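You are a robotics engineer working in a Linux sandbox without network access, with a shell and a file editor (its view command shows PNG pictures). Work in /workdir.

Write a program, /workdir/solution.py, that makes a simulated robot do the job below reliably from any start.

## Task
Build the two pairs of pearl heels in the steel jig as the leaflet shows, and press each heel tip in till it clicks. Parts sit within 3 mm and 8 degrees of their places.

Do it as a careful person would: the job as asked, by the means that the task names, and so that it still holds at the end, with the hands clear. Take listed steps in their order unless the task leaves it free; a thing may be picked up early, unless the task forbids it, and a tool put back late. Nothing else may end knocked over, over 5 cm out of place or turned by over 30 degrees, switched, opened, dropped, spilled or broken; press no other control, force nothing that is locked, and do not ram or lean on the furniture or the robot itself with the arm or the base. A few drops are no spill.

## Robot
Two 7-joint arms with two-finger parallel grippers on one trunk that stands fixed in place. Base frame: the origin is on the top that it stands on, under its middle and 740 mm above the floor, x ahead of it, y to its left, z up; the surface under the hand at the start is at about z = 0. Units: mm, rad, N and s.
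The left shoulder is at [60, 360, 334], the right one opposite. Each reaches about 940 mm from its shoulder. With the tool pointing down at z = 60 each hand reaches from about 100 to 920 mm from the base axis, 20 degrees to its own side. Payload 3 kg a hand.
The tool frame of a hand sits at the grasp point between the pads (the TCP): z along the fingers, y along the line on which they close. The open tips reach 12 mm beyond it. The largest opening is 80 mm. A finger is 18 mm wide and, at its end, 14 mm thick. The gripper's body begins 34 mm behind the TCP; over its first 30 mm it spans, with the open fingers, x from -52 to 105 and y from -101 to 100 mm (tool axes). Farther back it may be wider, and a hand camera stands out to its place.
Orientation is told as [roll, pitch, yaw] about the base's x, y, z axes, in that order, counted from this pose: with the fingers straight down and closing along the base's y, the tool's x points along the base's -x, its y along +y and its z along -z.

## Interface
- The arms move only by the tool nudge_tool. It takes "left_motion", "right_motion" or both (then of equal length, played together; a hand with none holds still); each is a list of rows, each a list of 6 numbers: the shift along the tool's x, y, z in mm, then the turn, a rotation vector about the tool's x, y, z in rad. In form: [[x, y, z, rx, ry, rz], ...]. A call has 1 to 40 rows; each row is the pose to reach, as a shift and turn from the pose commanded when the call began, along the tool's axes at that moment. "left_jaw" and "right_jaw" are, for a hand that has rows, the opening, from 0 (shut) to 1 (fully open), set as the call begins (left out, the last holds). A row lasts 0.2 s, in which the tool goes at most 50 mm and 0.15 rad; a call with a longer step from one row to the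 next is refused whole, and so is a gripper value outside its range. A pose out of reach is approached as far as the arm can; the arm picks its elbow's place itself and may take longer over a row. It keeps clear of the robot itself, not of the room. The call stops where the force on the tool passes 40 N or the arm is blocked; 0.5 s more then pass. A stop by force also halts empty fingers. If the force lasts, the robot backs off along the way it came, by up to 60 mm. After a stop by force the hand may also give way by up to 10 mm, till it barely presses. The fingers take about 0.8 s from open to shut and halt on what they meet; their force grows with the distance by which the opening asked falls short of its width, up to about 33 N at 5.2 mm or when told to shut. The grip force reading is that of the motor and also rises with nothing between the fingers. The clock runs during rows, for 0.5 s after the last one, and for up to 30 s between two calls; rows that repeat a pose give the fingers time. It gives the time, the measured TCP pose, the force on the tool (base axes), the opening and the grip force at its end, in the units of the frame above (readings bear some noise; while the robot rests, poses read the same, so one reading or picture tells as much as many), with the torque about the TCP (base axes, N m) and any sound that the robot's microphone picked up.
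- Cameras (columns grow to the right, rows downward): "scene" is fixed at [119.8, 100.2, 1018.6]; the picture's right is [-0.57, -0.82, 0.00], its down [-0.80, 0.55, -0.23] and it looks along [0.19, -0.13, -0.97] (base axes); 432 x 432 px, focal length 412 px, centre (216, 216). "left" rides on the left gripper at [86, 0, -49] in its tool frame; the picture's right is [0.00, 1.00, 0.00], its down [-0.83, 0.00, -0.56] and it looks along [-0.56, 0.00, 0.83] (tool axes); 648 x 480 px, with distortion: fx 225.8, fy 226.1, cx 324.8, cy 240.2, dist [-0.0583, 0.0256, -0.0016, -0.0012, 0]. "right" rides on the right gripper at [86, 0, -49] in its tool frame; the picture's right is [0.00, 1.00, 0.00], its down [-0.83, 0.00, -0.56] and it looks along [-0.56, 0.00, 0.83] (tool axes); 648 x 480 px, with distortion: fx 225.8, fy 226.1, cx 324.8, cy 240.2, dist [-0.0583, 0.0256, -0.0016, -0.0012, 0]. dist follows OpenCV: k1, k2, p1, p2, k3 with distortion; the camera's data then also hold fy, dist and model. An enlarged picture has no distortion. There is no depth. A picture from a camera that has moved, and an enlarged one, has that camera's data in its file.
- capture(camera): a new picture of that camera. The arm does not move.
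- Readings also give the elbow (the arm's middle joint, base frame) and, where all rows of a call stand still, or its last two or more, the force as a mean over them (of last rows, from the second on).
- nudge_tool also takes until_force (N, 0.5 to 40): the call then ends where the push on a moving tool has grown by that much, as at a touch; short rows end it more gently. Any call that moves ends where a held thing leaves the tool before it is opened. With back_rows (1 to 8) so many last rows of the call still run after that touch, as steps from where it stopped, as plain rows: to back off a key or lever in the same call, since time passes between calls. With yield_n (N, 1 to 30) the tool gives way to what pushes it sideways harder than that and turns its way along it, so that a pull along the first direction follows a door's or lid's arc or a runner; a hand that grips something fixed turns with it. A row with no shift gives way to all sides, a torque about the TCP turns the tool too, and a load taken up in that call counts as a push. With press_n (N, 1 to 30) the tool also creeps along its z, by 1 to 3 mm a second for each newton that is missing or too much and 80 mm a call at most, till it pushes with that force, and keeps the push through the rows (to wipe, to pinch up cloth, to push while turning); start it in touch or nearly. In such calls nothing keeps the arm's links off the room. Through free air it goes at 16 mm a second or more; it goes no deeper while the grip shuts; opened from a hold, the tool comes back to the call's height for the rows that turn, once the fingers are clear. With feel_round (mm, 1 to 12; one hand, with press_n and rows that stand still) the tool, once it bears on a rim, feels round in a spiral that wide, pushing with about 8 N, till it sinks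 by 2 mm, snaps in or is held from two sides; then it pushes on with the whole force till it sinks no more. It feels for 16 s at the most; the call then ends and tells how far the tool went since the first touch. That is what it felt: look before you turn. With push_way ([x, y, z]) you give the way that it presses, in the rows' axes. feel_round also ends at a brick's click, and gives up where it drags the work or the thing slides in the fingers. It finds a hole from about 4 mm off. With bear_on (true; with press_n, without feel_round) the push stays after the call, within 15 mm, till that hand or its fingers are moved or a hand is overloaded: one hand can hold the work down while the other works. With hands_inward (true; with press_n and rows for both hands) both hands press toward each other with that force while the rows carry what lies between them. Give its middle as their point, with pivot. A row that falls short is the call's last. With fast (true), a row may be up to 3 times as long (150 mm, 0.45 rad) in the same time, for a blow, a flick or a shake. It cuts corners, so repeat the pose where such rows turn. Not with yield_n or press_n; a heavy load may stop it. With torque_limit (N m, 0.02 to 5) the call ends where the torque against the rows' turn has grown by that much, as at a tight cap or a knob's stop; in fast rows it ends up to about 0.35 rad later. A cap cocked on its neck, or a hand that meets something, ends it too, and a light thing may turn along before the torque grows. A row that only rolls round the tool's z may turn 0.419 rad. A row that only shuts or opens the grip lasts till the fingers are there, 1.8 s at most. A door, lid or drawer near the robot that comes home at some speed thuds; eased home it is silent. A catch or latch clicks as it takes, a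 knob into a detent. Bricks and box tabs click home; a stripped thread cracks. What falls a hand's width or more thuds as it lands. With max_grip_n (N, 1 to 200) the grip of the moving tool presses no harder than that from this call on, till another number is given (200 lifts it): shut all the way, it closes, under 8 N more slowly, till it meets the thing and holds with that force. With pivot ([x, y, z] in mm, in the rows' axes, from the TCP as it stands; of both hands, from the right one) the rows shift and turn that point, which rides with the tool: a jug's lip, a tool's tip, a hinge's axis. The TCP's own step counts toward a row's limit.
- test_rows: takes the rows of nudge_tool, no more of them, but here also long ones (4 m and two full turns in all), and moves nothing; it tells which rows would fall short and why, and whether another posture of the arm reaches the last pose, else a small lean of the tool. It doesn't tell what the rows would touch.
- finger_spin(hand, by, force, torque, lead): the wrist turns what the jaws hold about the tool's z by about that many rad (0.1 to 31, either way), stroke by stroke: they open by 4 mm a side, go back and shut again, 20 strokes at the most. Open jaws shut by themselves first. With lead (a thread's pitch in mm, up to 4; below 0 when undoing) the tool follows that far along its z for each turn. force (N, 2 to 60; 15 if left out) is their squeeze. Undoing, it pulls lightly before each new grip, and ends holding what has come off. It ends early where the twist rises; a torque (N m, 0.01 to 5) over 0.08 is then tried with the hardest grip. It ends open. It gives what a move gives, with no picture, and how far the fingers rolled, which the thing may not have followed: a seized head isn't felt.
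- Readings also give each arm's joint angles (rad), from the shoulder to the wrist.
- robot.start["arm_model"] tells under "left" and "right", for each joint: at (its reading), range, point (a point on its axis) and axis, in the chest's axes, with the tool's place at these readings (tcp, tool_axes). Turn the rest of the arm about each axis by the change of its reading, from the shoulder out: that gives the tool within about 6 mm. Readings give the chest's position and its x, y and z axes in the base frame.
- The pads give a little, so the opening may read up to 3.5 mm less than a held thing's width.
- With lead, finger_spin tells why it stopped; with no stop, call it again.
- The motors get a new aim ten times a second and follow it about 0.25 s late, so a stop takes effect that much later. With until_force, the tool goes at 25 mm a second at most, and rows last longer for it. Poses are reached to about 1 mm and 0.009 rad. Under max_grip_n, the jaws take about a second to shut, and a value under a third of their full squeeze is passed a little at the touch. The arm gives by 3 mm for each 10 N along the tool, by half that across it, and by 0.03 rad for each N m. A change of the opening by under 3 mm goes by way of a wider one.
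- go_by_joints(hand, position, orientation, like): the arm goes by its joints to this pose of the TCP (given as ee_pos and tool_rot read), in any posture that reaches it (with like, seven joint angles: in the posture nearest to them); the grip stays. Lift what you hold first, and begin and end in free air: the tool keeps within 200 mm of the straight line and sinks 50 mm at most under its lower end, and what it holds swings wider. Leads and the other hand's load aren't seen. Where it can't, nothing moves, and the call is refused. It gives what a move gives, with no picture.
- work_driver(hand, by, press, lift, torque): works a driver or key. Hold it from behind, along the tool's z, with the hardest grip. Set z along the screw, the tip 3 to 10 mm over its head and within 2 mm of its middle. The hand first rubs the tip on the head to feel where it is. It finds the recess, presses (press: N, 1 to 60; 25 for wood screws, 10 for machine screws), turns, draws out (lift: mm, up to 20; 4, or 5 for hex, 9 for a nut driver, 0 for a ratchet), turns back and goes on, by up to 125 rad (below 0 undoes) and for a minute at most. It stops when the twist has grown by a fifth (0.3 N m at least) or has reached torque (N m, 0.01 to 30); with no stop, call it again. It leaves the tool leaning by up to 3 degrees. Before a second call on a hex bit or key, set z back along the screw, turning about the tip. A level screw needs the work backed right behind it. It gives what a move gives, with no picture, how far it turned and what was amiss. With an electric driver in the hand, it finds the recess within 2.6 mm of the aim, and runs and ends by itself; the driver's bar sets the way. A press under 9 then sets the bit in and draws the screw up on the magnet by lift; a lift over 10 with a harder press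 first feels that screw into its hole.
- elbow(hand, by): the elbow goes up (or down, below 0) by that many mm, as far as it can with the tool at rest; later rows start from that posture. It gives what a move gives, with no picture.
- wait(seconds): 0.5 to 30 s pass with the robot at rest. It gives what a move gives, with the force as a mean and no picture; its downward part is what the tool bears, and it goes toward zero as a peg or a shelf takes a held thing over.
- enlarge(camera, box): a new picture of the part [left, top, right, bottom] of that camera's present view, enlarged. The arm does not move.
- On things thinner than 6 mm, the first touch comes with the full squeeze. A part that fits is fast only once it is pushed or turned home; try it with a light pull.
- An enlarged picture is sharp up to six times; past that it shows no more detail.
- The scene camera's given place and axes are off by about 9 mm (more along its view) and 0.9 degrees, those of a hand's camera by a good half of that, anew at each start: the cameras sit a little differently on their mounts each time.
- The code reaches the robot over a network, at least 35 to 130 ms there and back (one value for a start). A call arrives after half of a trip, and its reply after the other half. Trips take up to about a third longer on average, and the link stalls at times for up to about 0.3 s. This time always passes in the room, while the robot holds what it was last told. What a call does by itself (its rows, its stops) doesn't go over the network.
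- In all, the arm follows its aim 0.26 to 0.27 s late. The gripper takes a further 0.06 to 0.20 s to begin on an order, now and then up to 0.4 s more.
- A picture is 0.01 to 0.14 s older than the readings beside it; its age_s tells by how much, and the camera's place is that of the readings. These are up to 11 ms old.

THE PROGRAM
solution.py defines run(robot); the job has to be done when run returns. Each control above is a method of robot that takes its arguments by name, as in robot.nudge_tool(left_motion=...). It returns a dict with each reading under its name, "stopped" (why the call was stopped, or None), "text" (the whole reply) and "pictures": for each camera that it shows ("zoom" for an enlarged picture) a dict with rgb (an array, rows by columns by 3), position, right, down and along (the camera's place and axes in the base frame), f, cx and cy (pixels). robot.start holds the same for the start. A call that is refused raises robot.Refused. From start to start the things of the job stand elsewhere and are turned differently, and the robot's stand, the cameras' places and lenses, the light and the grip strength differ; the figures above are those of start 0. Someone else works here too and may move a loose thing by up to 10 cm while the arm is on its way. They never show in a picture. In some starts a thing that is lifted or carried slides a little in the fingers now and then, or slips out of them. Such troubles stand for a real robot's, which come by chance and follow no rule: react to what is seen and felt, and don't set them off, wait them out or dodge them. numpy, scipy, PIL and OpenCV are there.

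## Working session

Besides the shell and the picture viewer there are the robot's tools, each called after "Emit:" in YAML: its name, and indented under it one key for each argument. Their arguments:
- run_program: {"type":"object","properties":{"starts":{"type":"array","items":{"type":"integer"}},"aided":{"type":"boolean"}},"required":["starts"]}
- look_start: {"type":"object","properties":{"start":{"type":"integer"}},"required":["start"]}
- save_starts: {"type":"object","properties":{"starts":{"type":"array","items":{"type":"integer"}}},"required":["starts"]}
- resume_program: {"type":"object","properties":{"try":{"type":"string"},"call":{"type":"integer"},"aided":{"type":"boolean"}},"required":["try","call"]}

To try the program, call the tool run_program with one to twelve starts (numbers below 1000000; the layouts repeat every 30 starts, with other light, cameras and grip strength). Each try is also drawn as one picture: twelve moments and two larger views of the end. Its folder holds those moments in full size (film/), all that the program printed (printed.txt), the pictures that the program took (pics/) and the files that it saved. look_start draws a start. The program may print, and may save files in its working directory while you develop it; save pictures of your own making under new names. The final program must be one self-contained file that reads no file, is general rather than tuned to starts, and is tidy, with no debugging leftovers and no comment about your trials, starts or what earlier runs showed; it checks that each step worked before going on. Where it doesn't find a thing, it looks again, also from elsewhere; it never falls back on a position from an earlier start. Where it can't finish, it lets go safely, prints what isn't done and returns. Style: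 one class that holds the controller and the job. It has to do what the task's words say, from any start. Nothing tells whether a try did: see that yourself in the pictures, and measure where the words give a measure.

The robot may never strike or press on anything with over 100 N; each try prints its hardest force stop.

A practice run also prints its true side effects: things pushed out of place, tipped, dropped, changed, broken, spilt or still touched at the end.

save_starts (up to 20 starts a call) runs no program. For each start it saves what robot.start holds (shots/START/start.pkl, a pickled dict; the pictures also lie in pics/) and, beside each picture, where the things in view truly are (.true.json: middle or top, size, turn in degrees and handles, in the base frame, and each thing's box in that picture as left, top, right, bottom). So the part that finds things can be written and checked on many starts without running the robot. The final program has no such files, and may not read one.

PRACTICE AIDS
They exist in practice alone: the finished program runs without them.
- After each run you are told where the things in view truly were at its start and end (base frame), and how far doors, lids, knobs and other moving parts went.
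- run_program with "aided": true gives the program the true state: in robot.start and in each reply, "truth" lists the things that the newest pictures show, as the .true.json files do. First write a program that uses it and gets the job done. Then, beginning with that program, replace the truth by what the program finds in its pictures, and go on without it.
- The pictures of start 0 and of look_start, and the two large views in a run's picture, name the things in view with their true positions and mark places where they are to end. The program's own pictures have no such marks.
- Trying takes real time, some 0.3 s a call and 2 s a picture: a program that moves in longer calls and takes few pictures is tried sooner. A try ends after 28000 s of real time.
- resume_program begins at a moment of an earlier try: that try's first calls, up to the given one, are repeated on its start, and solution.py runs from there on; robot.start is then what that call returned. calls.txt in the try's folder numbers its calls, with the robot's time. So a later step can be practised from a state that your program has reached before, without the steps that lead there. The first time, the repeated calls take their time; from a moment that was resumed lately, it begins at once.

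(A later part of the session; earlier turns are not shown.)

```bash
cd /workdir && cat src/40_arm.py src/45_grips.py
```

```text
# ---------------------------------------------------------------- arm, hand and room
# The robot is modelled by balls (x, y, z, radius), the room by boxes and upright cylinders.

def finger_balls(opening):
    tip = [(x, y, z, 2.0) for x in (-7, 0, 7) for y in (2, 7, 12) for z in (10, 3, -4)]
    shank = [(x, y, z, 5.5) for x in (-5, 5) for y, z in ((11, -11), (15, -19), (20, -27))]
    one = np.array(tip + shank) + (0, opening / 2, 0, 0)
    return np.vstack([one, one * (1, -1, 1, 1)])


HAND_BALLS = np.array(
    [(x, y, -41, 7) for x in (-14, 0, 14) for y in np.linspace(-94, 94, 19)]
    + [(0, y, z, 23) for y in np.linspace(-79, 79, 9) for z in (-60, -88)]
    + [(x, y, z, 8) for x in (-45, -32) for y in (-10, 0, 10) for z in (-53, -77)]
    + [(92, y, -63, 20) for y in (-4, 4)] + [(65, 0, -78, 9), (45, 0, -88, 9)]
    + [(0, 0, z, 48) for z in (-135, -175, -215, -250)] + [(0, y, -132, 26) for y in (-72, 72)], float)
HAND_HULL = np.vstack([HAND_BALLS[HAND_BALLS[:, 3] >= 20], [(0, y, z, 16) for y in (-45, 0, 45) for z in (-2, -25)],
                       [(0, y, -48, 18) for y in (-86, 86)], [(-36, 0, -65, 20)]])
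TRUNK_BALLS = np.array([(0, 0, z, 42) for z in range(60, 1100, 40)] + [(0, 0, 15, 52)], float)


def hand_screens(opening):
    """Boxes, in the tool's frame, that hide things from the hand's camera."""
    side = opening / 2
    boxes = [((-9.6, side - 0.5, -7), (9.6, side + 15, 12.6)), ((-11, side + 5, -18), (11, side + 22, -5)),
             ((-11, side + 10, -40), (11, side + 29, -17))]
    boxes += [((a[0], -b[1], a[2]), (b[0], -a[1], b[2])) for a, b in boxes]
    return np.array(boxes + [((-23, -103, -110), (23, 103, -33))], float)


def make_arm(model, chest):
    """Joint axes and balls of one arm at its start posture."""
    points, axes = carry(chest, np.array(model['point'])), unit(model['axis']) @ chest[:3, :3].T
    tool = chest @ frame(model['tcp'], Rotation.from_matrix(np.transpose(model['tool_axes'])).as_matrix())
    shoulder, elbow, wrist = points[1], points[3], points[5]
    upper, fore = unit(points[2] - shoulder), axes[4] * np.sign(axes[4] @ (wrist - elbow))
    balls = [(0, shoulder * (1, 1, 0) + (x, 0, z), r)
             for x, z, r in ((-2, 15, 76), (-70, 30, 85), (0, 75, 66), (0, 130, 60), (0, 180, 60), (0, 230, 62), (0, 280, 64))]
    balls += [(0, shoulder * (1, 1, 0) + (x, y, 5), 24) for x in (-5, -35) for y in (-72, 72)]
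    balls += [(1, shoulder + axes[1] * side, 60) for side in (-68, 0, 68)]
    balls += [(2, shoulder + upper * along, 60) for along in (70, 130, 190, 250)]
    balls += [(3, elbow + axes[3] * side, 60) for side in (-52, 52)]
    balls += [(5, wrist - fore * back + axes[5] * side, r) for back, side, r in (
        (340, 0, 60), (280, 0, 56), (225, 0, 54), (165, 45, 42), (110, 72, 36), (55, 80, 40), (0, 78, 52))]
    balls += [(6, wrist, 54), (6, (wrist + tool[:3, 3] - WRIST * tool[:3, 2]) / 2, 52)]
    link, centre, radius = (np.array(column) for column in zip(*balls))
    low, high = np.transpose(model['range'])
    twists = np.zeros((7, 4, 4))
    twists[:, :3, :3], twists[:, :3, 3] = np.cross(np.eye(3), axes[:, None]), np.cross(points, axes)
    return Record(at=np.array(model['at']), low=low, high=high, points=points, axes=axes, twists=twists, tool=tool,
                  base=shoulder * (1, 1, 0), link=link, centre=centre, radius=radius.astype(float), yaw_sign=np.sign(axes[0, 2]))


def link_poses(arm, joints):
    """How each link (n, 8) has moved from the start posture."""
    angles = (joints - arm.at)[..., None, None]
    turns = np.eye(4) + np.sin(angles) * arm.twists + (1 - np.cos(angles)) * (arm.twists @ arm.twists)
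    links = np.tile(np.eye(4), (len(joints), 8, 1, 1))
    for k in range(7):
        links[:, k + 1] = links[:, k] @ turns[:, k]
    return links


def tool_pose(arm, joints):
    return link_poses(arm, np.atleast_2d(joints))[:, 7] @ arm.tool


def arm_balls(arm, joints):
    """Centres of the arm's balls (n, m, 3) and the tool's poses."""
    links = link_poses(arm, np.atleast_2d(joints))
    moved = links[:, arm.link]
    return np.einsum('nmij,mj->nmi', moved[..., :3, :3], arm.centre) + moved[..., :3, 3], links[:, 7] @ arm.tool


def solve_joints(arm, goals, joints, rounds=16, margin=0.06):
    """Joint angles for the goals, from the given ones on, and which goals they reach."""
    joints = np.array(joints, float)
    for _ in range(rounds + 1):
        links = link_poses(arm, joints)
        tool = links[:, 7] @ arm.tool
        error = np.c_[(goals[..., :3, 3] - tool[:, :3, 3]) / 300,
                      turn_vector(goals[..., :3, :3] @ np.swapaxes(tool[:, :3, :3], 1, 2))]
        if abs(error).max() < 2e-4:
            break
        axes = np.einsum('nkij,kj->nki', links[:, :7, :3, :3], arm.axes)
        points = np.einsum('nkij,kj->nki', links[:, :7, :3, :3], arm.points) + links[:, :7, :3, 3]
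        columns = np.concatenate([np.cross(axes, tool[:, None, :3, 3] - points) / 300, axes], 2)
        for _ in range(2):
            step = (columns @ np.linalg.solve(np.swapaxes(columns, 1, 2) @ columns + 4e-4 * np.eye(6), error[..., None]))[..., 0]
            stuck = ((joints <= arm.low + margin) & (step < 0)) | ((joints >= arm.high - margin) & (step > 0))
            if not stuck.any():
                break
            columns = columns * ~stuck[..., None]
        step /= np.maximum(1, abs(step).max(1, keepdims=True) / 0.5)
        joints = np.clip(joints + step, arm.low + margin, arm.high - margin)
    return joints, np.linalg.norm(error, axis=1) < 3e-3


def joint_seeds(arm, tools, swivel):
    """Rough joint angles for tool poses, with the elbow swung aside by `swivel`."""
    wrist = tools[:, :3, 3] - WRIST * tools[:, :3, 2] - arm.base
    reach = np.hypot(wrist[:, 0], wrist[:, 1])
    seeds = np.zeros((len(tools), 7))
    seeds[:, 1] = np.interp(reach, (150, 400, 750), (-0.2, 0.2, 1.1)) - np.clip(wrist[:, 2] - 330, 0, 400) / 450
    seeds[:, 3] = np.interp(np.linalg.norm(wrist - (0, 0, 334), axis=1), (200, 450, 720), (2.95, 2.25, 0.8))
    seeds[:, 0], seeds[:, 2] = arm.yaw_sign * np.arctan2(wrist[:, 1], wrist[:, 0]) - swivel, swivel
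    seeds[:, 5] = np.pi - seeds[:, 1] - seeds[:, 3]
    axes = tool_pose(arm, seeds)[:, :3, :3]
    spin = arm.yaw_sign * np.arctan2(dot(tools[:, :3, 0], axes[..., 1]), dot(tools[:, :3, 0], axes[..., 0]))
    middle = (arm.low[6] + arm.high[6]) / 2
    seeds[:, 6] = (spin - middle + np.pi) % (2 * np.pi) - np.pi + middle
    return np.clip(seeds, arm.low + 0.1, arm.high - 0.1)


def strain(arm, joints):
    """A cost for postures near the joints' ends, stretched out or twisted."""
    slack = np.minimum(joints - arm.low, arm.high - joints)
    return (12 * (np.maximum(0.4 - slack, 0) ** 2).sum(1) + 4 * np.maximum(1.1 - joints[:, 3], 0) ** 2
            + 0.15 * abs(joints[:, 2]) + 0.1 * abs(joints[:, 4]))


def robot_balls(arm, joints):
    """Arm and hand as few balls: centres (n, m, 3), radii and the link of each."""
    centres, tools = arm_balls(arm, joints)
    return (np.concatenate([centres, carry(tools, HAND_HULL[:, :3])], 1), np.r_[arm.radius, HAND_HULL[:, 3]],
            np.r_[arm.link, np.full(len(HAND_HULL), 7)])


def ball_gaps(centres, radii, others, other_radii):
    """The smallest gap between two sets of balls, for each posture."""
    squares = dot(centres, centres)[..., None] + dot(others, others)[..., None, :] - 2 * centres @ np.swapaxes(others, -1, -2)
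    return (np.sqrt(np.maximum(squares, 0)) - radii[:, None] - other_radii).min((-1, -2))


def box(pose, low, high):
    low, high = np.array(low, float), np.array(high, float)
    return Record(pose=pose @ frame((low + high) / 2), half=(high - low) / 2, round=False)


def cylinder(pose, radius, low, high):
    return Record(pose=pose @ frame(UP * (low + high) / 2), half=np.array([radius, radius, (high - low) / 2]), round=True)


def solids_of(kind, pose):
    if kind == 'keeper':
        return [box(pose, -KEEPER_HALF, KEEPER_HALF)]
    tiers = {'block': [(21.7, 0, 10), (18.5, 10, 16), (14.5, 16, 21), (12.5, 21, SHOULDER), (4, SHOULDER, TUBE_TOP)],
             'ring': [(12.5, -3.75, 3.75)], 'pearl': [(15, -7, 7), (12.5, -13, 13)],
             'tip': [(9, -5.5, 6), (1.6, -17.4, -5.5)], 'clutter': [(16, -15, 15)]}[kind]
    return [cylinder(pose, *tier) for tier in tiers]


def balls_of(kind):
    """Balls that stand for a carried thing, in its own frame."""
    if kind == 'keeper':
        return np.array([(x, y, 0, 6) for x in (-21, 0, 21) for y in np.linspace(-141, 141, 19)], float)
    return np.array({'block': [(14 * np.cos(a), 14 * np.sin(a), 7, 8) for a in np.arange(8) * np.pi / 4],
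                     'ring': [(8 * np.cos(a), 8 * np.sin(a), 0, 4.5) for a in np.arange(8) * np.pi / 4],
                     'pearl': [(0, 0, 0, 15)], 'tip': [(0, 0, 0, 10), (0, 0, -14, 3.5)]}[kind], float)


def room_gaps(solids, centres, radii, floor=0.0, most=40.0):
    """The smallest gap between balls (n, m, 3) and the solids or a floor, for each of the n; `most` at the most."""
    points, radii = np.ascontiguousarray(centres.reshape(-1, 3).T), np.tile(radii, len(centres))
    gaps = np.minimum(points[2] - radii - floor, most)
    low, high = points - radii - most, points + radii + most
    lowest, highest = low.min(1), high.max(1)
    for solid in solids:
        middle, extent = solid.pose[:3, 3], abs(solid.pose[:3, :3]) @ solid.half
        if (middle + extent < lowest).any() or (middle - extent > highest).any():
            continue
        near = np.flatnonzero((low[2] < middle[2] + extent[2]) & (low[1] < middle[1] + extent[1]) & (high[1] > middle[1] - extent[1])
                              & (low[0] < middle[0] + extent[0]) & (high[0] > middle[0] - extent[0]))
        local = abs(solid.pose[:3, :3].T @ (points[:, near] - middle[:, None]))
        excess = np.array([np.hypot(local[0], local[1]), local[2]]) - solid.half[1:, None] if solid.round else local - solid.half[:, None]
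        distance = np.sqrt((np.maximum(excess, 0) ** 2).sum(0)) + np.minimum(excess.max(0), 0)
        gaps[near] = np.minimum(gaps[near], distance - radii[near])
    return gaps.reshape(len(centres), -1).min(1)


def fixtures(jig):
    """What stands fixed on the mat and behind it: jig, tip rack, pegs, the keeper's spacers and the leaflet."""
    leaflet = jig @ frame((170, -14, 0), turn((0, 0.35, 0)))
    solids = [box(jig, (-46, -150, 0), (36, 150, POCKET_FLOOR)), box(jig, (-30, -116, 0), (30, 116, POCKET_RIM)),
              box(jig, (-122, -95, 0), (-98, 95, 21)), box(leaflet, (0, -218, 0), (12, 218, 285))]
    for y in (POST_Y, -POST_Y):
        solids += [cylinder(jig @ frame((0, y, 0)), 8, 0, POST_SHOULDER), cylinder(jig @ frame((0, y, 0)), 4, 0, POST_TOP),
                   box(jig, (95, np.sign(y) * 112 - 5, 0), (135, np.sign(y) * 112 + 5, 21))]
    return solids + [cylinder(jig @ frame((-105, y, 0)), 3.2, 0, 17) for y in (-280, -210, 210, 280)]


def robot_feet(arms):
    return [cylinder(np.eye(4), 52, 0, 20), cylinder(np.eye(4), 42, 0, 150)] + [
        solid for arm in arms for solid in (cylinder(frame(arm.base), 73, 0, 30), cylinder(frame(arm.base), 60, 0, 200),
                                            box(frame(arm.base), (-150, -95, 0), (20, 95, 20)))]


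def mat_solid(jig):
    return box(jig, np.r_[-MAT_HALF, 0], np.r_[MAT_HALF, MAT_TOP])


def surroundings(jig):
    """The back of the leaflet, the wall and the bench beside the mat."""
    return [box(jig, (262, -232, 0), (370, 204, 262)),
            box(jig, (370, -1500, 0), (900, 1500, 1500)), box(jig, (30, 540, 0), (400, 1500, 230)),
            box(jig, (-400, 500, 0), (400, 1500, 15))]


def line_of_poses(start, goal, stride):
    """Poses along a straight move, the start left out."""
    shift, spin = goal[:3, 3] - start[:3, 3], turn_vector(goal[:3, :3] @ start[:3, :3].T)
    count = int(np.ceil(max(np.linalg.norm(shift) / stride, np.linalg.norm(spin) / 0.1, 1)))
    shares = np.arange(1, count + 1)[:, None] / count
    return frame(start[:3, 3] + shares * shift, turn(shares * spin) @ start[:3, :3])


def joint_line(arm, start, goal):
    """Postures along a straight move of the joints, some 20 mm apart at the hand."""
    places = tool_pose(arm, np.linspace(start, goal, 7))[:, :3, 3]
    length = np.linalg.norm(np.diff(places, axis=0), axis=1).sum() + 110 * abs(goal - start)[4:].sum()
    return np.linspace(start, goal, int(length / 20) + 3)


def short_legs(arm, start, goal):
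    """A straight move of the joints, cut up so that the tool keeps near a straight line in each leg."""
    places = tool_pose(arm, np.linspace(start, goal, 9))[:, :3, 3]
    bow = np.linalg.norm(places - np.linspace(places[0], places[-1], 9), axis=1).max()
    if bow < 130 and places[:, 2].min() > min(places[0, 2], places[-1, 2]) - 30:
        return [goal]
    return short_legs(arm, start, (start + goal) / 2) + short_legs(arm, (start + goal) / 2, goal)


def via_postures(arm, start, goal):
    """Raised, drawn back and opened variants of the postures between two."""
    vias = []
    for between in np.linspace(start, goal, 5):
        for back, unfold in ((0.15, 0), (0.35, 0), (0.7, 0), (0.5, -0.4), (0, 0.3), (0.2, 0.3), (0.3, 0.8), (0.9, 0.3)):
            raised = between - np.array([0, back, 0, unfold, 0, -back - unfold, 0])
            level = np.array([raised[0] + raised[2], raised[1], 0, raised[3], 0, np.pi - raised[1] - raised[3], raised[6]])
            vias += [raised, level]
    return np.clip(vias, arm.low + 0.15, arm.high - 0.15)


def viewing_pose(mount, point, offset, yaw):
    """The tool pose that puts the camera at `offset` from a point and shows that point clear of the fingers."""
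    level = tool_axes(yaw=yaw)
    sight = mount[:3, :3] @ unit((0, -0.2, 1))
    axes = swing(level @ sight, -unit(offset)) @ level
    return frame(point + offset - axes @ mount[:3, 3], axes)


# ---------------------------------------------------------------- grips and places

def width_of(kind):
    return SHAPES[kind].width if kind in SHAPES else 2 * KEEPER_HALF[0]


def grips(kind):
    """Ways to hold a part with the pads parallel to its axis: its poses in the tool's frame, their leans and costs."""
    shape = SHAPES[kind]
    lean, x, z = (one.ravel() for one in np.meshgrid(np.radians(np.arange(-90, 91, 15)), (-6, -3, 0, 3, 6), (0, 3, 6, 7.5, 9, 10.5)))
    axes = turn(lean[:, None] * (0, 1, 0)) @ TOOL_DOWN
    poses = frame(np.c_[x, 0 * x, z] - np.mean(shape.grip) * axes[:, :, 2], axes)
    line = carry(poses, np.linspace(*shape.grip, 21)[:, None] * UP)
    covered = ((abs(line[..., 0]) < 8.5) & (line[..., 2] > -7) & (line[..., 2] < 11.8)).mean(1)
    lowest = carry(inverse(poses), np.array([(-9.0, 0, 12), (9, 0, 12)]))[..., 2].min(1)
    good = (covered > 0.55) & (lowest > shape.floor - 0.01)
    return poses[good], lean[good], (3 * (1 - covered) + 1.2 * abs(lean) + 0.06 * abs(x) + 0.03 * z)[good]


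def grasps(thing):
    """Tool poses from which a resting part can be taken, cheapest first: tool, cost, lean and spin about the part."""
    poses, leans, costs = grips(thing.kind)
    level = spun_toward(thing.pose, np.cross(UP, thing.pose[:3, 2]) + (0, 1e-3, 0))
    tools = (level @ spins(24)[:, None] @ inverse(poses)).reshape(-1, 4, 4)
    spin, index = np.divmod(np.arange(len(tools)), len(poses))
    tilt, bank = angle_between(tools[:, :3, 2], -UP), abs(tools[:, 2, 1])
    costs = costs[index] + 0.5 * tilt + 1.2 * tilt ** 2 + 2 * bank
    if thing.kind == 'block':
        costs += 0.6 * np.maximum(tools[:, :3, 0] @ thing.pose[:3, 0], 0)
    return [Record(tool=tools[k], cost=costs[k], lean=leans[index[k]], spin=spin[k])
            for k in np.argsort(costs) if tilt[k] < 1.1 and bank[k] < 0.45]


def keeper_grasps(thing, jig):
    """Grasps across the keeper, with the hand leaning away from the leaflet."""
    level = thing.pose @ spins(2)[int(thing.pose[:3, 0] @ jig[:3, 0] < 0)]
    plans = []
    for lean in (0.0, 0.09, 0.14, 0.18):
        for opening in (58, 66, 78):
            for y in (0, -58, 58):
                for spin, yaw in enumerate((np.pi / 2, -np.pi / 2)):
                    axes = turn((0, -lean, 0)) @ tool_axes(yaw=yaw)
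                    far_tip = np.array([KEEPER_HALF[0] + 3, y, lean * 20 - 5.5])
                    tool = level @ frame(far_tip - axes @ (0, np.sign(axes[0, 1]) * opening / 2, 12), axes)
                    plans.append(Record(tool=tool, opening=opening, lean=lean, spin=(spin, y, opening),
                                        cost=2 * lean + abs(y) / 58 + (opening - 58) / 12))
    return plans


def way_up(tools):
    """The steepest way out along the pads."""
    return unit(UP - tools[..., :3, 1] * tools[..., 2:3, 1])


def lowest_point(kind):
    return SHAPES[kind].bottom if kind in SHAPES else -KEEPER_HALF[2]


def placings(kind, target, grip):
    """Tool poses that bring a held thing to a target."""
    return target @ spins({'block': 1, 'keeper': 2}.get(kind, 24)) @ inverse(grip)


def leaflet_steps():
    """The places of the parts, in the leaflet's order. entry: how far over its place a part first meets its seat."""
    def place(kind, colour, y, bottom, entry):
        return Record(kind=kind, colour=colour, y=y, height=bottom - lowest_point(kind), entry=entry, thing=None)

    shoulder, mouth = POCKET_FLOOR + SHOULDER, POCKET_FLOOR + TUBE_TOP
    heels = list(zip(POCKET_YS, ('pink', 'pink', 'silver', 'silver')))
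    steps = [place('block', colour, y, POCKET_FLOOR, POCKET_RIM - POCKET_FLOOR) for y, colour in heels]
    steps.append(place('keeper', 'blue', 0, POST_SHOULDER, POST_TOP - POST_SHOULDER))
    stacks = {'pink': (('ring', 'gold', 0), ('pearl', 'white', 7.5)), 'silver': (('pearl', 'grey', 0), ('ring', 'silver', 26))}
    for layer in (0, 1):
        for y, heel in heels:
            kind, colour, rise = stacks[heel][layer]
            steps.append(place(kind, colour, y, shoulder + rise, mouth - shoulder - rise))
    return steps + [place('tip', 'black', y, mouth - PIN_LENGTH, PIN_LENGTH) for y in POCKET_YS]
```

```bash
cd /workdir && cat src/50_core.py src/60_find.py
```

```text
class Setback(Exception):
    """A step did not work as planned."""


class HeelBuilder:
    """Controls both arms and does the job."""

    def __init__(self, robot):
        self.robot, self.reading = robot, robot.start
        chest = frame(self.reading['chest position'], np.transpose(self.reading['chest axes']))
        self.arms = {hand: make_arm(self.reading['arm_model'][hand], chest) for hand in HANDS}
        self.aim = {hand: self.tool(hand) for hand in HANDS}
        self.lens = {hand: self.reading['pictures'][hand] for hand in HANDS}
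        self.mount = {hand: inverse(self.tool(hand)) @ camera_pose(self.lens[hand]) for hand in HANDS}
        self.mat = {}
        self.jig = None
        self.things = []
        self.blemishes = []
        self.held = None
        self.hand = None
        self.steps = leaflet_steps()

    # ------------------------------------------------------------ readings and moves

    def tool(self, hand):
        return frame(self.reading[f'{hand}_ee_pos'], tool_axes(*self.reading[f'{hand}_tool_rot']))

    def joints(self, hand):
        return np.array(self.reading[f'{hand}_joint angles'], float)

    def opening(self, hand):
        return float(self.reading[f'{hand}_width'])

    def rows(self, hand, poses):
        steps = inverse(self.aim[hand]) @ poses
        return np.c_[steps[:, :3, 3], turn_vector(steps[:, :3, :3])].tolist()

    def nudge(self, hand, poses, opening=None, **options):
        """Run the tool through the poses. Returns why it stopped early, or None."""
        if opening is not None:
            options[f'{hand}_jaw'] = float(np.clip(opening / WIDE_OPEN, 0, 1))
        for first in range(0, len(poses), 40):
            chunk = np.array(poses[first:first + 40])
            self.reading = self.robot.nudge_tool(**{f'{hand}_motion': self.rows(hand, chunk)}, **options)
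            if self.reading['stopped']:
                self.aim[hand] = self.tool(hand)
                return self.reading['stopped']
            self.aim[hand] = chunk[-1]
        return None

    def glide(self, hand, goal, stride=25.0, opening=None, **options):
        """Move the tool in a straight line, `stride` mm a row."""
        return self.nudge(hand, line_of_poses(self.aim[hand], goal, stride), opening, **options)

    def approach(self, hand, tool, way, distances, key=(0, 0, 0)):
        """Close in on a pose in short steps. Returns the aim for it that makes up for the arm's error at a key point."""
        errors = []
        for distance in distances:
            aim = shifted(tool, -np.mean(errors, 0)) if errors else tool
            if self.glide(hand, shifted(aim, way * distance), 2.5 if errors else 10, **({'until_force': 8} if errors else {})):
                break
            errors.append((self.tool(hand) - self.aim[hand])[:3] @ np.r_[key, 1])
        if not errors:
            raise Setback('the hand met something on its way down')
        return shifted(tool, -np.mean(errors[-3:], 0))

    def set_fingers(self, hand, opening, **options):
        self.nudge(hand, [self.aim[hand]], opening, **options)

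    def reaches(self, hand, poses):
        """Whether the arm could follow straight lines through these poses."""
        return f'{hand} hand would fall short' not in self.robot.test_rows(**{f'{hand}_motion': self.rows(hand, np.array(poses))})

    # ------------------------------------------------------------ postures and routes

    def kit_solids(self, without=None):
        things = [thing for thing in self.things if thing is not without and thing is not self.held]
        return fixtures(self.jig) + [solid for thing in things for solid in solids_of(thing.kind, thing.pose)]

    def solids(self):
        return self.kit_solids() + surroundings(self.jig)

    def robot_gaps(self, hand, joints, other_joints=None):
        """For each posture, the smallest gap of the arm to itself, the trunk and the other arm."""
        other = HANDS[hand == 'left']
        centres, radii, links = robot_balls(self.arms[hand], joints)
        others, other_radii, _ = robot_balls(self.arms[other], self.joints(other) if other_joints is None else other_joints)
        fixed, fixed_radii = np.vstack([others[0], TRUNK_BALLS[:, :3]]), np.r_[other_radii + 12, TRUNK_BALLS[:, 3]]
        return np.minimum(ball_gaps(centres[:, links >= 2], radii[links >= 2], fixed, fixed_radii),
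                          ball_gaps(centres[:, links >= 6], radii[links >= 6], centres[:, links <= 2], radii[links <= 2]))

    def hand_gaps(self, tools, opening, grip=None):
        """For each tool pose, the smallest gap of the hand and its load to the room and to wherever parts may lie."""
        balls = np.vstack([HAND_BALLS, finger_balls(opening)])
        if self.held:
            load = balls_of(self.held.kind)
            balls = np.vstack([balls, np.c_[carry(self.held.grip, load[:, :3]), load[:, 3]]])
        bench = box(self.jig, (-400, -540, 0), (200, 540, 70))
        return room_gaps(self.solids() + [bench], carry(tools, balls[:, :3]), balls[:, 3])

    def arm_gaps(self, hand, joints):
        arm = self.arms[hand]
        return room_gaps(self.solids(), arm_balls(arm, joints)[0][:, arm.link >= 3], arm.radius[arm.link >= 3])

    def postures(self, hand, tools, other_joints=None, lift=None):
        """The best joint angles for each tool pose, and their cost; it is infinite where none is clear.

        With `lift`, the angles are those of the pose shifted by it, and both poses have to be clear.
        """
        arm, count = self.arms[hand], len(tools)
        best, costs = np.zeros((count, 7)), np.full(count, np.inf)
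        stages = [tools] if lift is None else [tools, shifted(tools, lift)]
        for swivel in (0.0, 0.8, -0.8):
            left = np.flatnonzero((costs > 0.4) & (np.linalg.norm(tools[:, :3, 3] - WRIST * tools[:, :3, 2] - arm.points[1], axis=1) < 800))
            if not len(left):
                break
            joints, cost = joint_seeds(arm, tools[left], swivel), 0
            for stage in stages:
                joints, solved = solve_joints(arm, stage[left], joints)
                gaps = np.minimum(self.robot_gaps(hand, joints, other_joints), self.arm_gaps(hand, joints) - 10)
                cost = np.maximum(cost, np.where(solved & (gaps > 3), strain(arm, joints) + 2 * np.maximum(1 - gaps / 45, 0) ** 2, np.inf))
            better = cost < costs[left]
            best[left[better]], costs[left[better]] = joints[better], cost[better]
        return best, costs

    def route(self, hand, goal):
        """Postures that lead to the goal's by clear, straight moves of the joints; None where there is no way."""
        arm, start, opening = self.arms[hand], self.joints(hand), self.opening(hand)

        def gaps(joints):
            room = np.minimum(self.hand_gaps(tool_pose(arm, joints), opening), self.arm_gaps(hand, joints))
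            return np.c_[room, self.robot_gaps(hand, joints)]

        wanted = np.minimum(gaps(np.array([start, goal])).min(0) - 3, (25, 20))
        nodes = np.array([start, goal])
        if (gaps(joint_line(arm, start, goal)) < wanted).any():
            vias = via_postures(arm, start, goal)
            nodes = np.vstack([nodes, vias[(gaps(vias) > wanted + 5).all(1)]])
        spans = np.linalg.norm((nodes[:, None] - nodes) * JOINT_WEIGHTS, axis=2) + 0.3
        queue, came_from, checks = [(0.0, 0.0, 0, 0)], {}, 0
        while queue and checks < 400:
            _, cost, node, parent = heapq.heappop(queue)
            if node in came_from:
                continue
            checks += 1
            if node and len(nodes) > 2 and (gaps(joint_line(arm, nodes[parent], nodes[node])) < wanted).any():
                continue
            came_from[node] = parent
            if node == 1:
                path = [1]
                while path[0]:
                    path.insert(0, came_from[path[0]])
                return [joints for a, b in zip(path, path[1:]) for joints in short_legs(arm, nodes[a], nodes[b])]
            for other in set(range(len(nodes))) - set(came_from):
                total = cost + spans[node, other]
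                heapq.heappush(queue, (total + 1.5 * spans[other, 1], total, other, node))
        return None

    def travel(self, hand, joints, goal=None):
        """Go through free air to a posture; `goal` is the exact tool pose wanted there. Tells whether it got there."""
        legs = self.route(hand, joints)
        if legs is None:
            return False
        poses = tool_pose(self.arms[hand], np.array(legs))
        if goal is not None:
            poses[-1] = goal
        for leg, pose in zip(legs, poses):
            angles = Rotation.from_matrix(pose[:3, :3] @ TOOL_DOWN).as_euler('xyz')
            try:
                self.reading = self.robot.go_by_joints(hand=hand, position=pose[:3, 3].tolist(),
                                                       orientation=angles.tolist(), like=leg.tolist())
            except self.robot.Refused:
                return False
            if self.reading['stopped']:
                self.aim[hand] = self.tool(hand)
                return False
            self.aim[hand] = pose
        return True

    def travel_to_best(self, hand, tools, costs):
        """Go to the cheapest of these tool poses that can be reached. Returns its index, or None."""
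        joints, effort = self.postures(hand, tools)
        costs = costs + effort + 0.15 * np.linalg.norm((joints - self.joints(hand)) * JOINT_WEIGHTS, axis=1)
        costs[self.hand_gaps(tools, self.opening(hand)) < 15] = np.inf
        for k in np.argsort(costs)[:5]:
            if np.isfinite(costs[k]) and self.travel(hand, joints[k], tools[k]):
                return k
        return None

    def use(self, hand):
        """Make way for a hand: park the other arm, high and leaning back."""
        other = HANDS[hand == 'left']
        if abs(self.joints(other) - PARKED).max() > 0.3 and not self.travel(other, PARKED):
            raise Setback(f'the {other} arm cannot be parked')
        self.hand = hand

    # ------------------------------------------------------------ sight

    def look(self, hand, point, radius):
        """An enlarged picture of the hand's camera that shows `radius` mm round a point."""
        lens, tool = self.lens[hand], self.tool(hand)
        rows, columns = lens['rgb'].shape[:2]
        local = carry(inverse(tool @ self.mount[hand]), np.array([point], float))[0]
        slope = local[:2] / max(local[2], 10)
        square = min(slope @ slope, 2.0)
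        middle = (lens['cx'], lens['cy']) + lens['f'] * slope * (1 + lens['dist'][0] * square + lens['dist'][1] * square ** 2)
        half = np.array([columns, rows]) * np.clip(lens['f'] * radius * np.sqrt(1 + square) / max(local[2], 10) / rows, 1 / 12, 0.45)
        middle = np.clip(middle, half, (columns, rows) - half)
        picture = self.robot.enlarge(camera=hand, box=np.r_[middle - half, middle + half].astype(int).tolist())['pictures']['zoom']
        return make_view(picture, tool @ self.mount[hand], tool, self.opening(hand))

    def stand_over(self, hand, point, distance, side=UP, yaw=None, spread=0.35):
        """Bring the hand's camera to that distance from a point, on the given side of it or near that side."""
        sides = sphere_directions(400)
        sides = np.vstack([unit(side), sides[angle_between(sides, side) < spread]])
        yaws = np.arange(12) * np.pi / 6 if yaw is None else yaw + np.array([0, -0.3, 0.3])
        tools = np.array([viewing_pose(self.mount[hand], point, one * distance, angle) for one in sides for angle in yaws])
        costs = np.repeat(3 * angle_between(sides, side), len(yaws)) + 0.8 * angle_between(tools[:, :3, 2], -UP) ** 2
        return self.travel_to_best(hand, tools, costs) is not None

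    def calibrate(self, hand):
        """Find how the hand's camera sits on the tool, and the jig's exact pose."""
        heading = np.arctan2(*(self.jig[:3, 3] - self.arms[hand].base)[1::-1])
        views, seen_at = [], []
        for y, yaw, side in CALIBRATION_VIEWS:
            point = carry(self.jig, np.array([(0, y, POCKET_RIM)]))[0]
            if self.stand_over(hand, point, 200, turn(UP * heading) @ side, heading + yaw, 0.3):
                view = self.look(hand, point * 0.4 + (self.jig[:3, 3] + UP * POCKET_RIM) * 0.6, 125)
                pose = locate_jig(view)
                if pose is not None:
                    views.append(view)
                    seen_at.append(pose)
        if len(views) < 3:
            raise Setback('the jig is not seen from enough sides')
        mount, jig, quality = calibrate(views, *rough_calibration(views, seen_at, self.mount[hand]), (2.5, 1.5, 0.8, 0.5, 0.4))
        if quality < 0.6:
            raise Setback(f'the {hand} camera does not agree with the jig')
        self.mount[hand], self.jig = mount, jig
        self.mat[hand] = mat_colour(views)

    # ------------------------------------------------------------ keeping track of the loose things

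    def loose(self, kind=None, colour=None):
        return [thing for thing in self.things if not thing.placed and thing is not self.held
                and kind in (None, thing.kind) and colour in (None, thing.colour)]

    def forget(self, things):
        self.things = [thing for thing in self.things if not any(thing is other for other in things)]

    def examine(self, hand, point, radius, kinds=tuple(SHAPES)):
        """Look closely for a part round a point and note it. Returns it, with the picture as its view, or None."""
        view = self.look(hand, point, radius + 22 + 12 * (kinds == ('block',)))
        fixed = fixtures(self.jig) + robot_feet(self.arms.values()) + [
            solid for thing in self.things if thing.placed or thing.kind == 'keeper' for solid in solids_of(thing.kind, thing.pose)]
        found = identify(view, point, radius, self.jig, kinds, fixed)
        if found is None:
            return None
        middle = middle_of(found.kind, found.pose)
        rivals = [thing for thing in self.loose() if thing.kind in SHAPES and np.linalg.norm(
            (middle_of(thing.kind, thing.pose) - middle)[:2]) < 17]
        if any(thing.kind != found.kind and thing.merit > found.merit and support(view, thing.kind, thing.pose, 0.5) > 0.4 for thing in rivals):
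            return None
        self.forget(rivals)
        found.colour, found.placed, found.view = colour_of(view, found, self.mat[hand]), False, view
        found.tries = max([thing.tries for thing in rivals], default=0)
        self.things.append(found)
        return found

    def scan(self, hand, point, radius):
        """Bring the list of loose parts up to date round a point."""
        view = self.look(hand, point, radius)
        standing = robot_feet(self.arms.values())
        for thing in self.loose():
            middle = middle_of(thing.kind, thing.pose)
            corners = middle + np.array([(20, 0, 0), (-20, 0, 0), (0, 20, 0), (0, -20, 0)])
            if thing.kind in SHAPES and unhidden(view, corners).all() and support(view, thing.kind, thing.pose, 0.8) < 0.3:
                column, row = project(view, middle).astype(int)
                if not outline_mask(view, self.kit_solids(thing) + standing, 10)[row, column]:
                    self.forget([thing])
        examined = []
        for pixel in busy_spots(view, self.jig, self.kit_solids() + standing):
            spot = on_level(view, pixel, 15)
            if abs(spot - point)[:2].max() > radius or any(np.linalg.norm(spot - other) < 12 for other in self.blemishes):
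                continue
            if not outline_mask(view, examined, 5)[pixel[1], pixel[0]]:
                found = self.examine(hand, spot, 26)
                if found:
                    examined += solids_of(found.kind, found.pose)
                else:
                    self.blemishes.append(spot)

    def missing(self):
        """How many parts of the kit are not accounted for."""
        sure = [(thing.kind, thing.colour) for thing in self.things if thing.trust > 0.45]
        return sum(max(count - sure.count(sort), 0) for sort, count in KIT.items())

    def survey(self, hand, side=UP):
        """Scan the bench, field by field, till the kit is complete."""
        self.blemishes = []
        for k, y in enumerate((-337, -112, 112, 337)):
            for x in (-190, 55)[::1 - 2 * (k % 2)]:
                point = carry(self.jig, np.array([(x, y, 10.0)]))[0]
                if self.missing() and self.stand_over(hand, point, 340, side):
                    self.scan(hand, point, 160)

    def find_keeper(self, hand):
        for side in ((-0.3, 0, 1), (-0.2, 0.5, 1), (-0.2, -0.5, 1)):
            point = carry(self.jig, np.array([(90, 0, 25.0)]))[0]
            if self.stand_over(hand, point, 360, side):
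                found = locate_keeper(self.look(hand, point, 230), self.jig)
                if found:
                    self.forget(self.loose('keeper'))
                    found.colour, found.placed, found.trust, found.tries = 'blue', False, 1.0, 0
                    self.things.append(found)
                    return found
        raise Setback('the keeper is not found')
```

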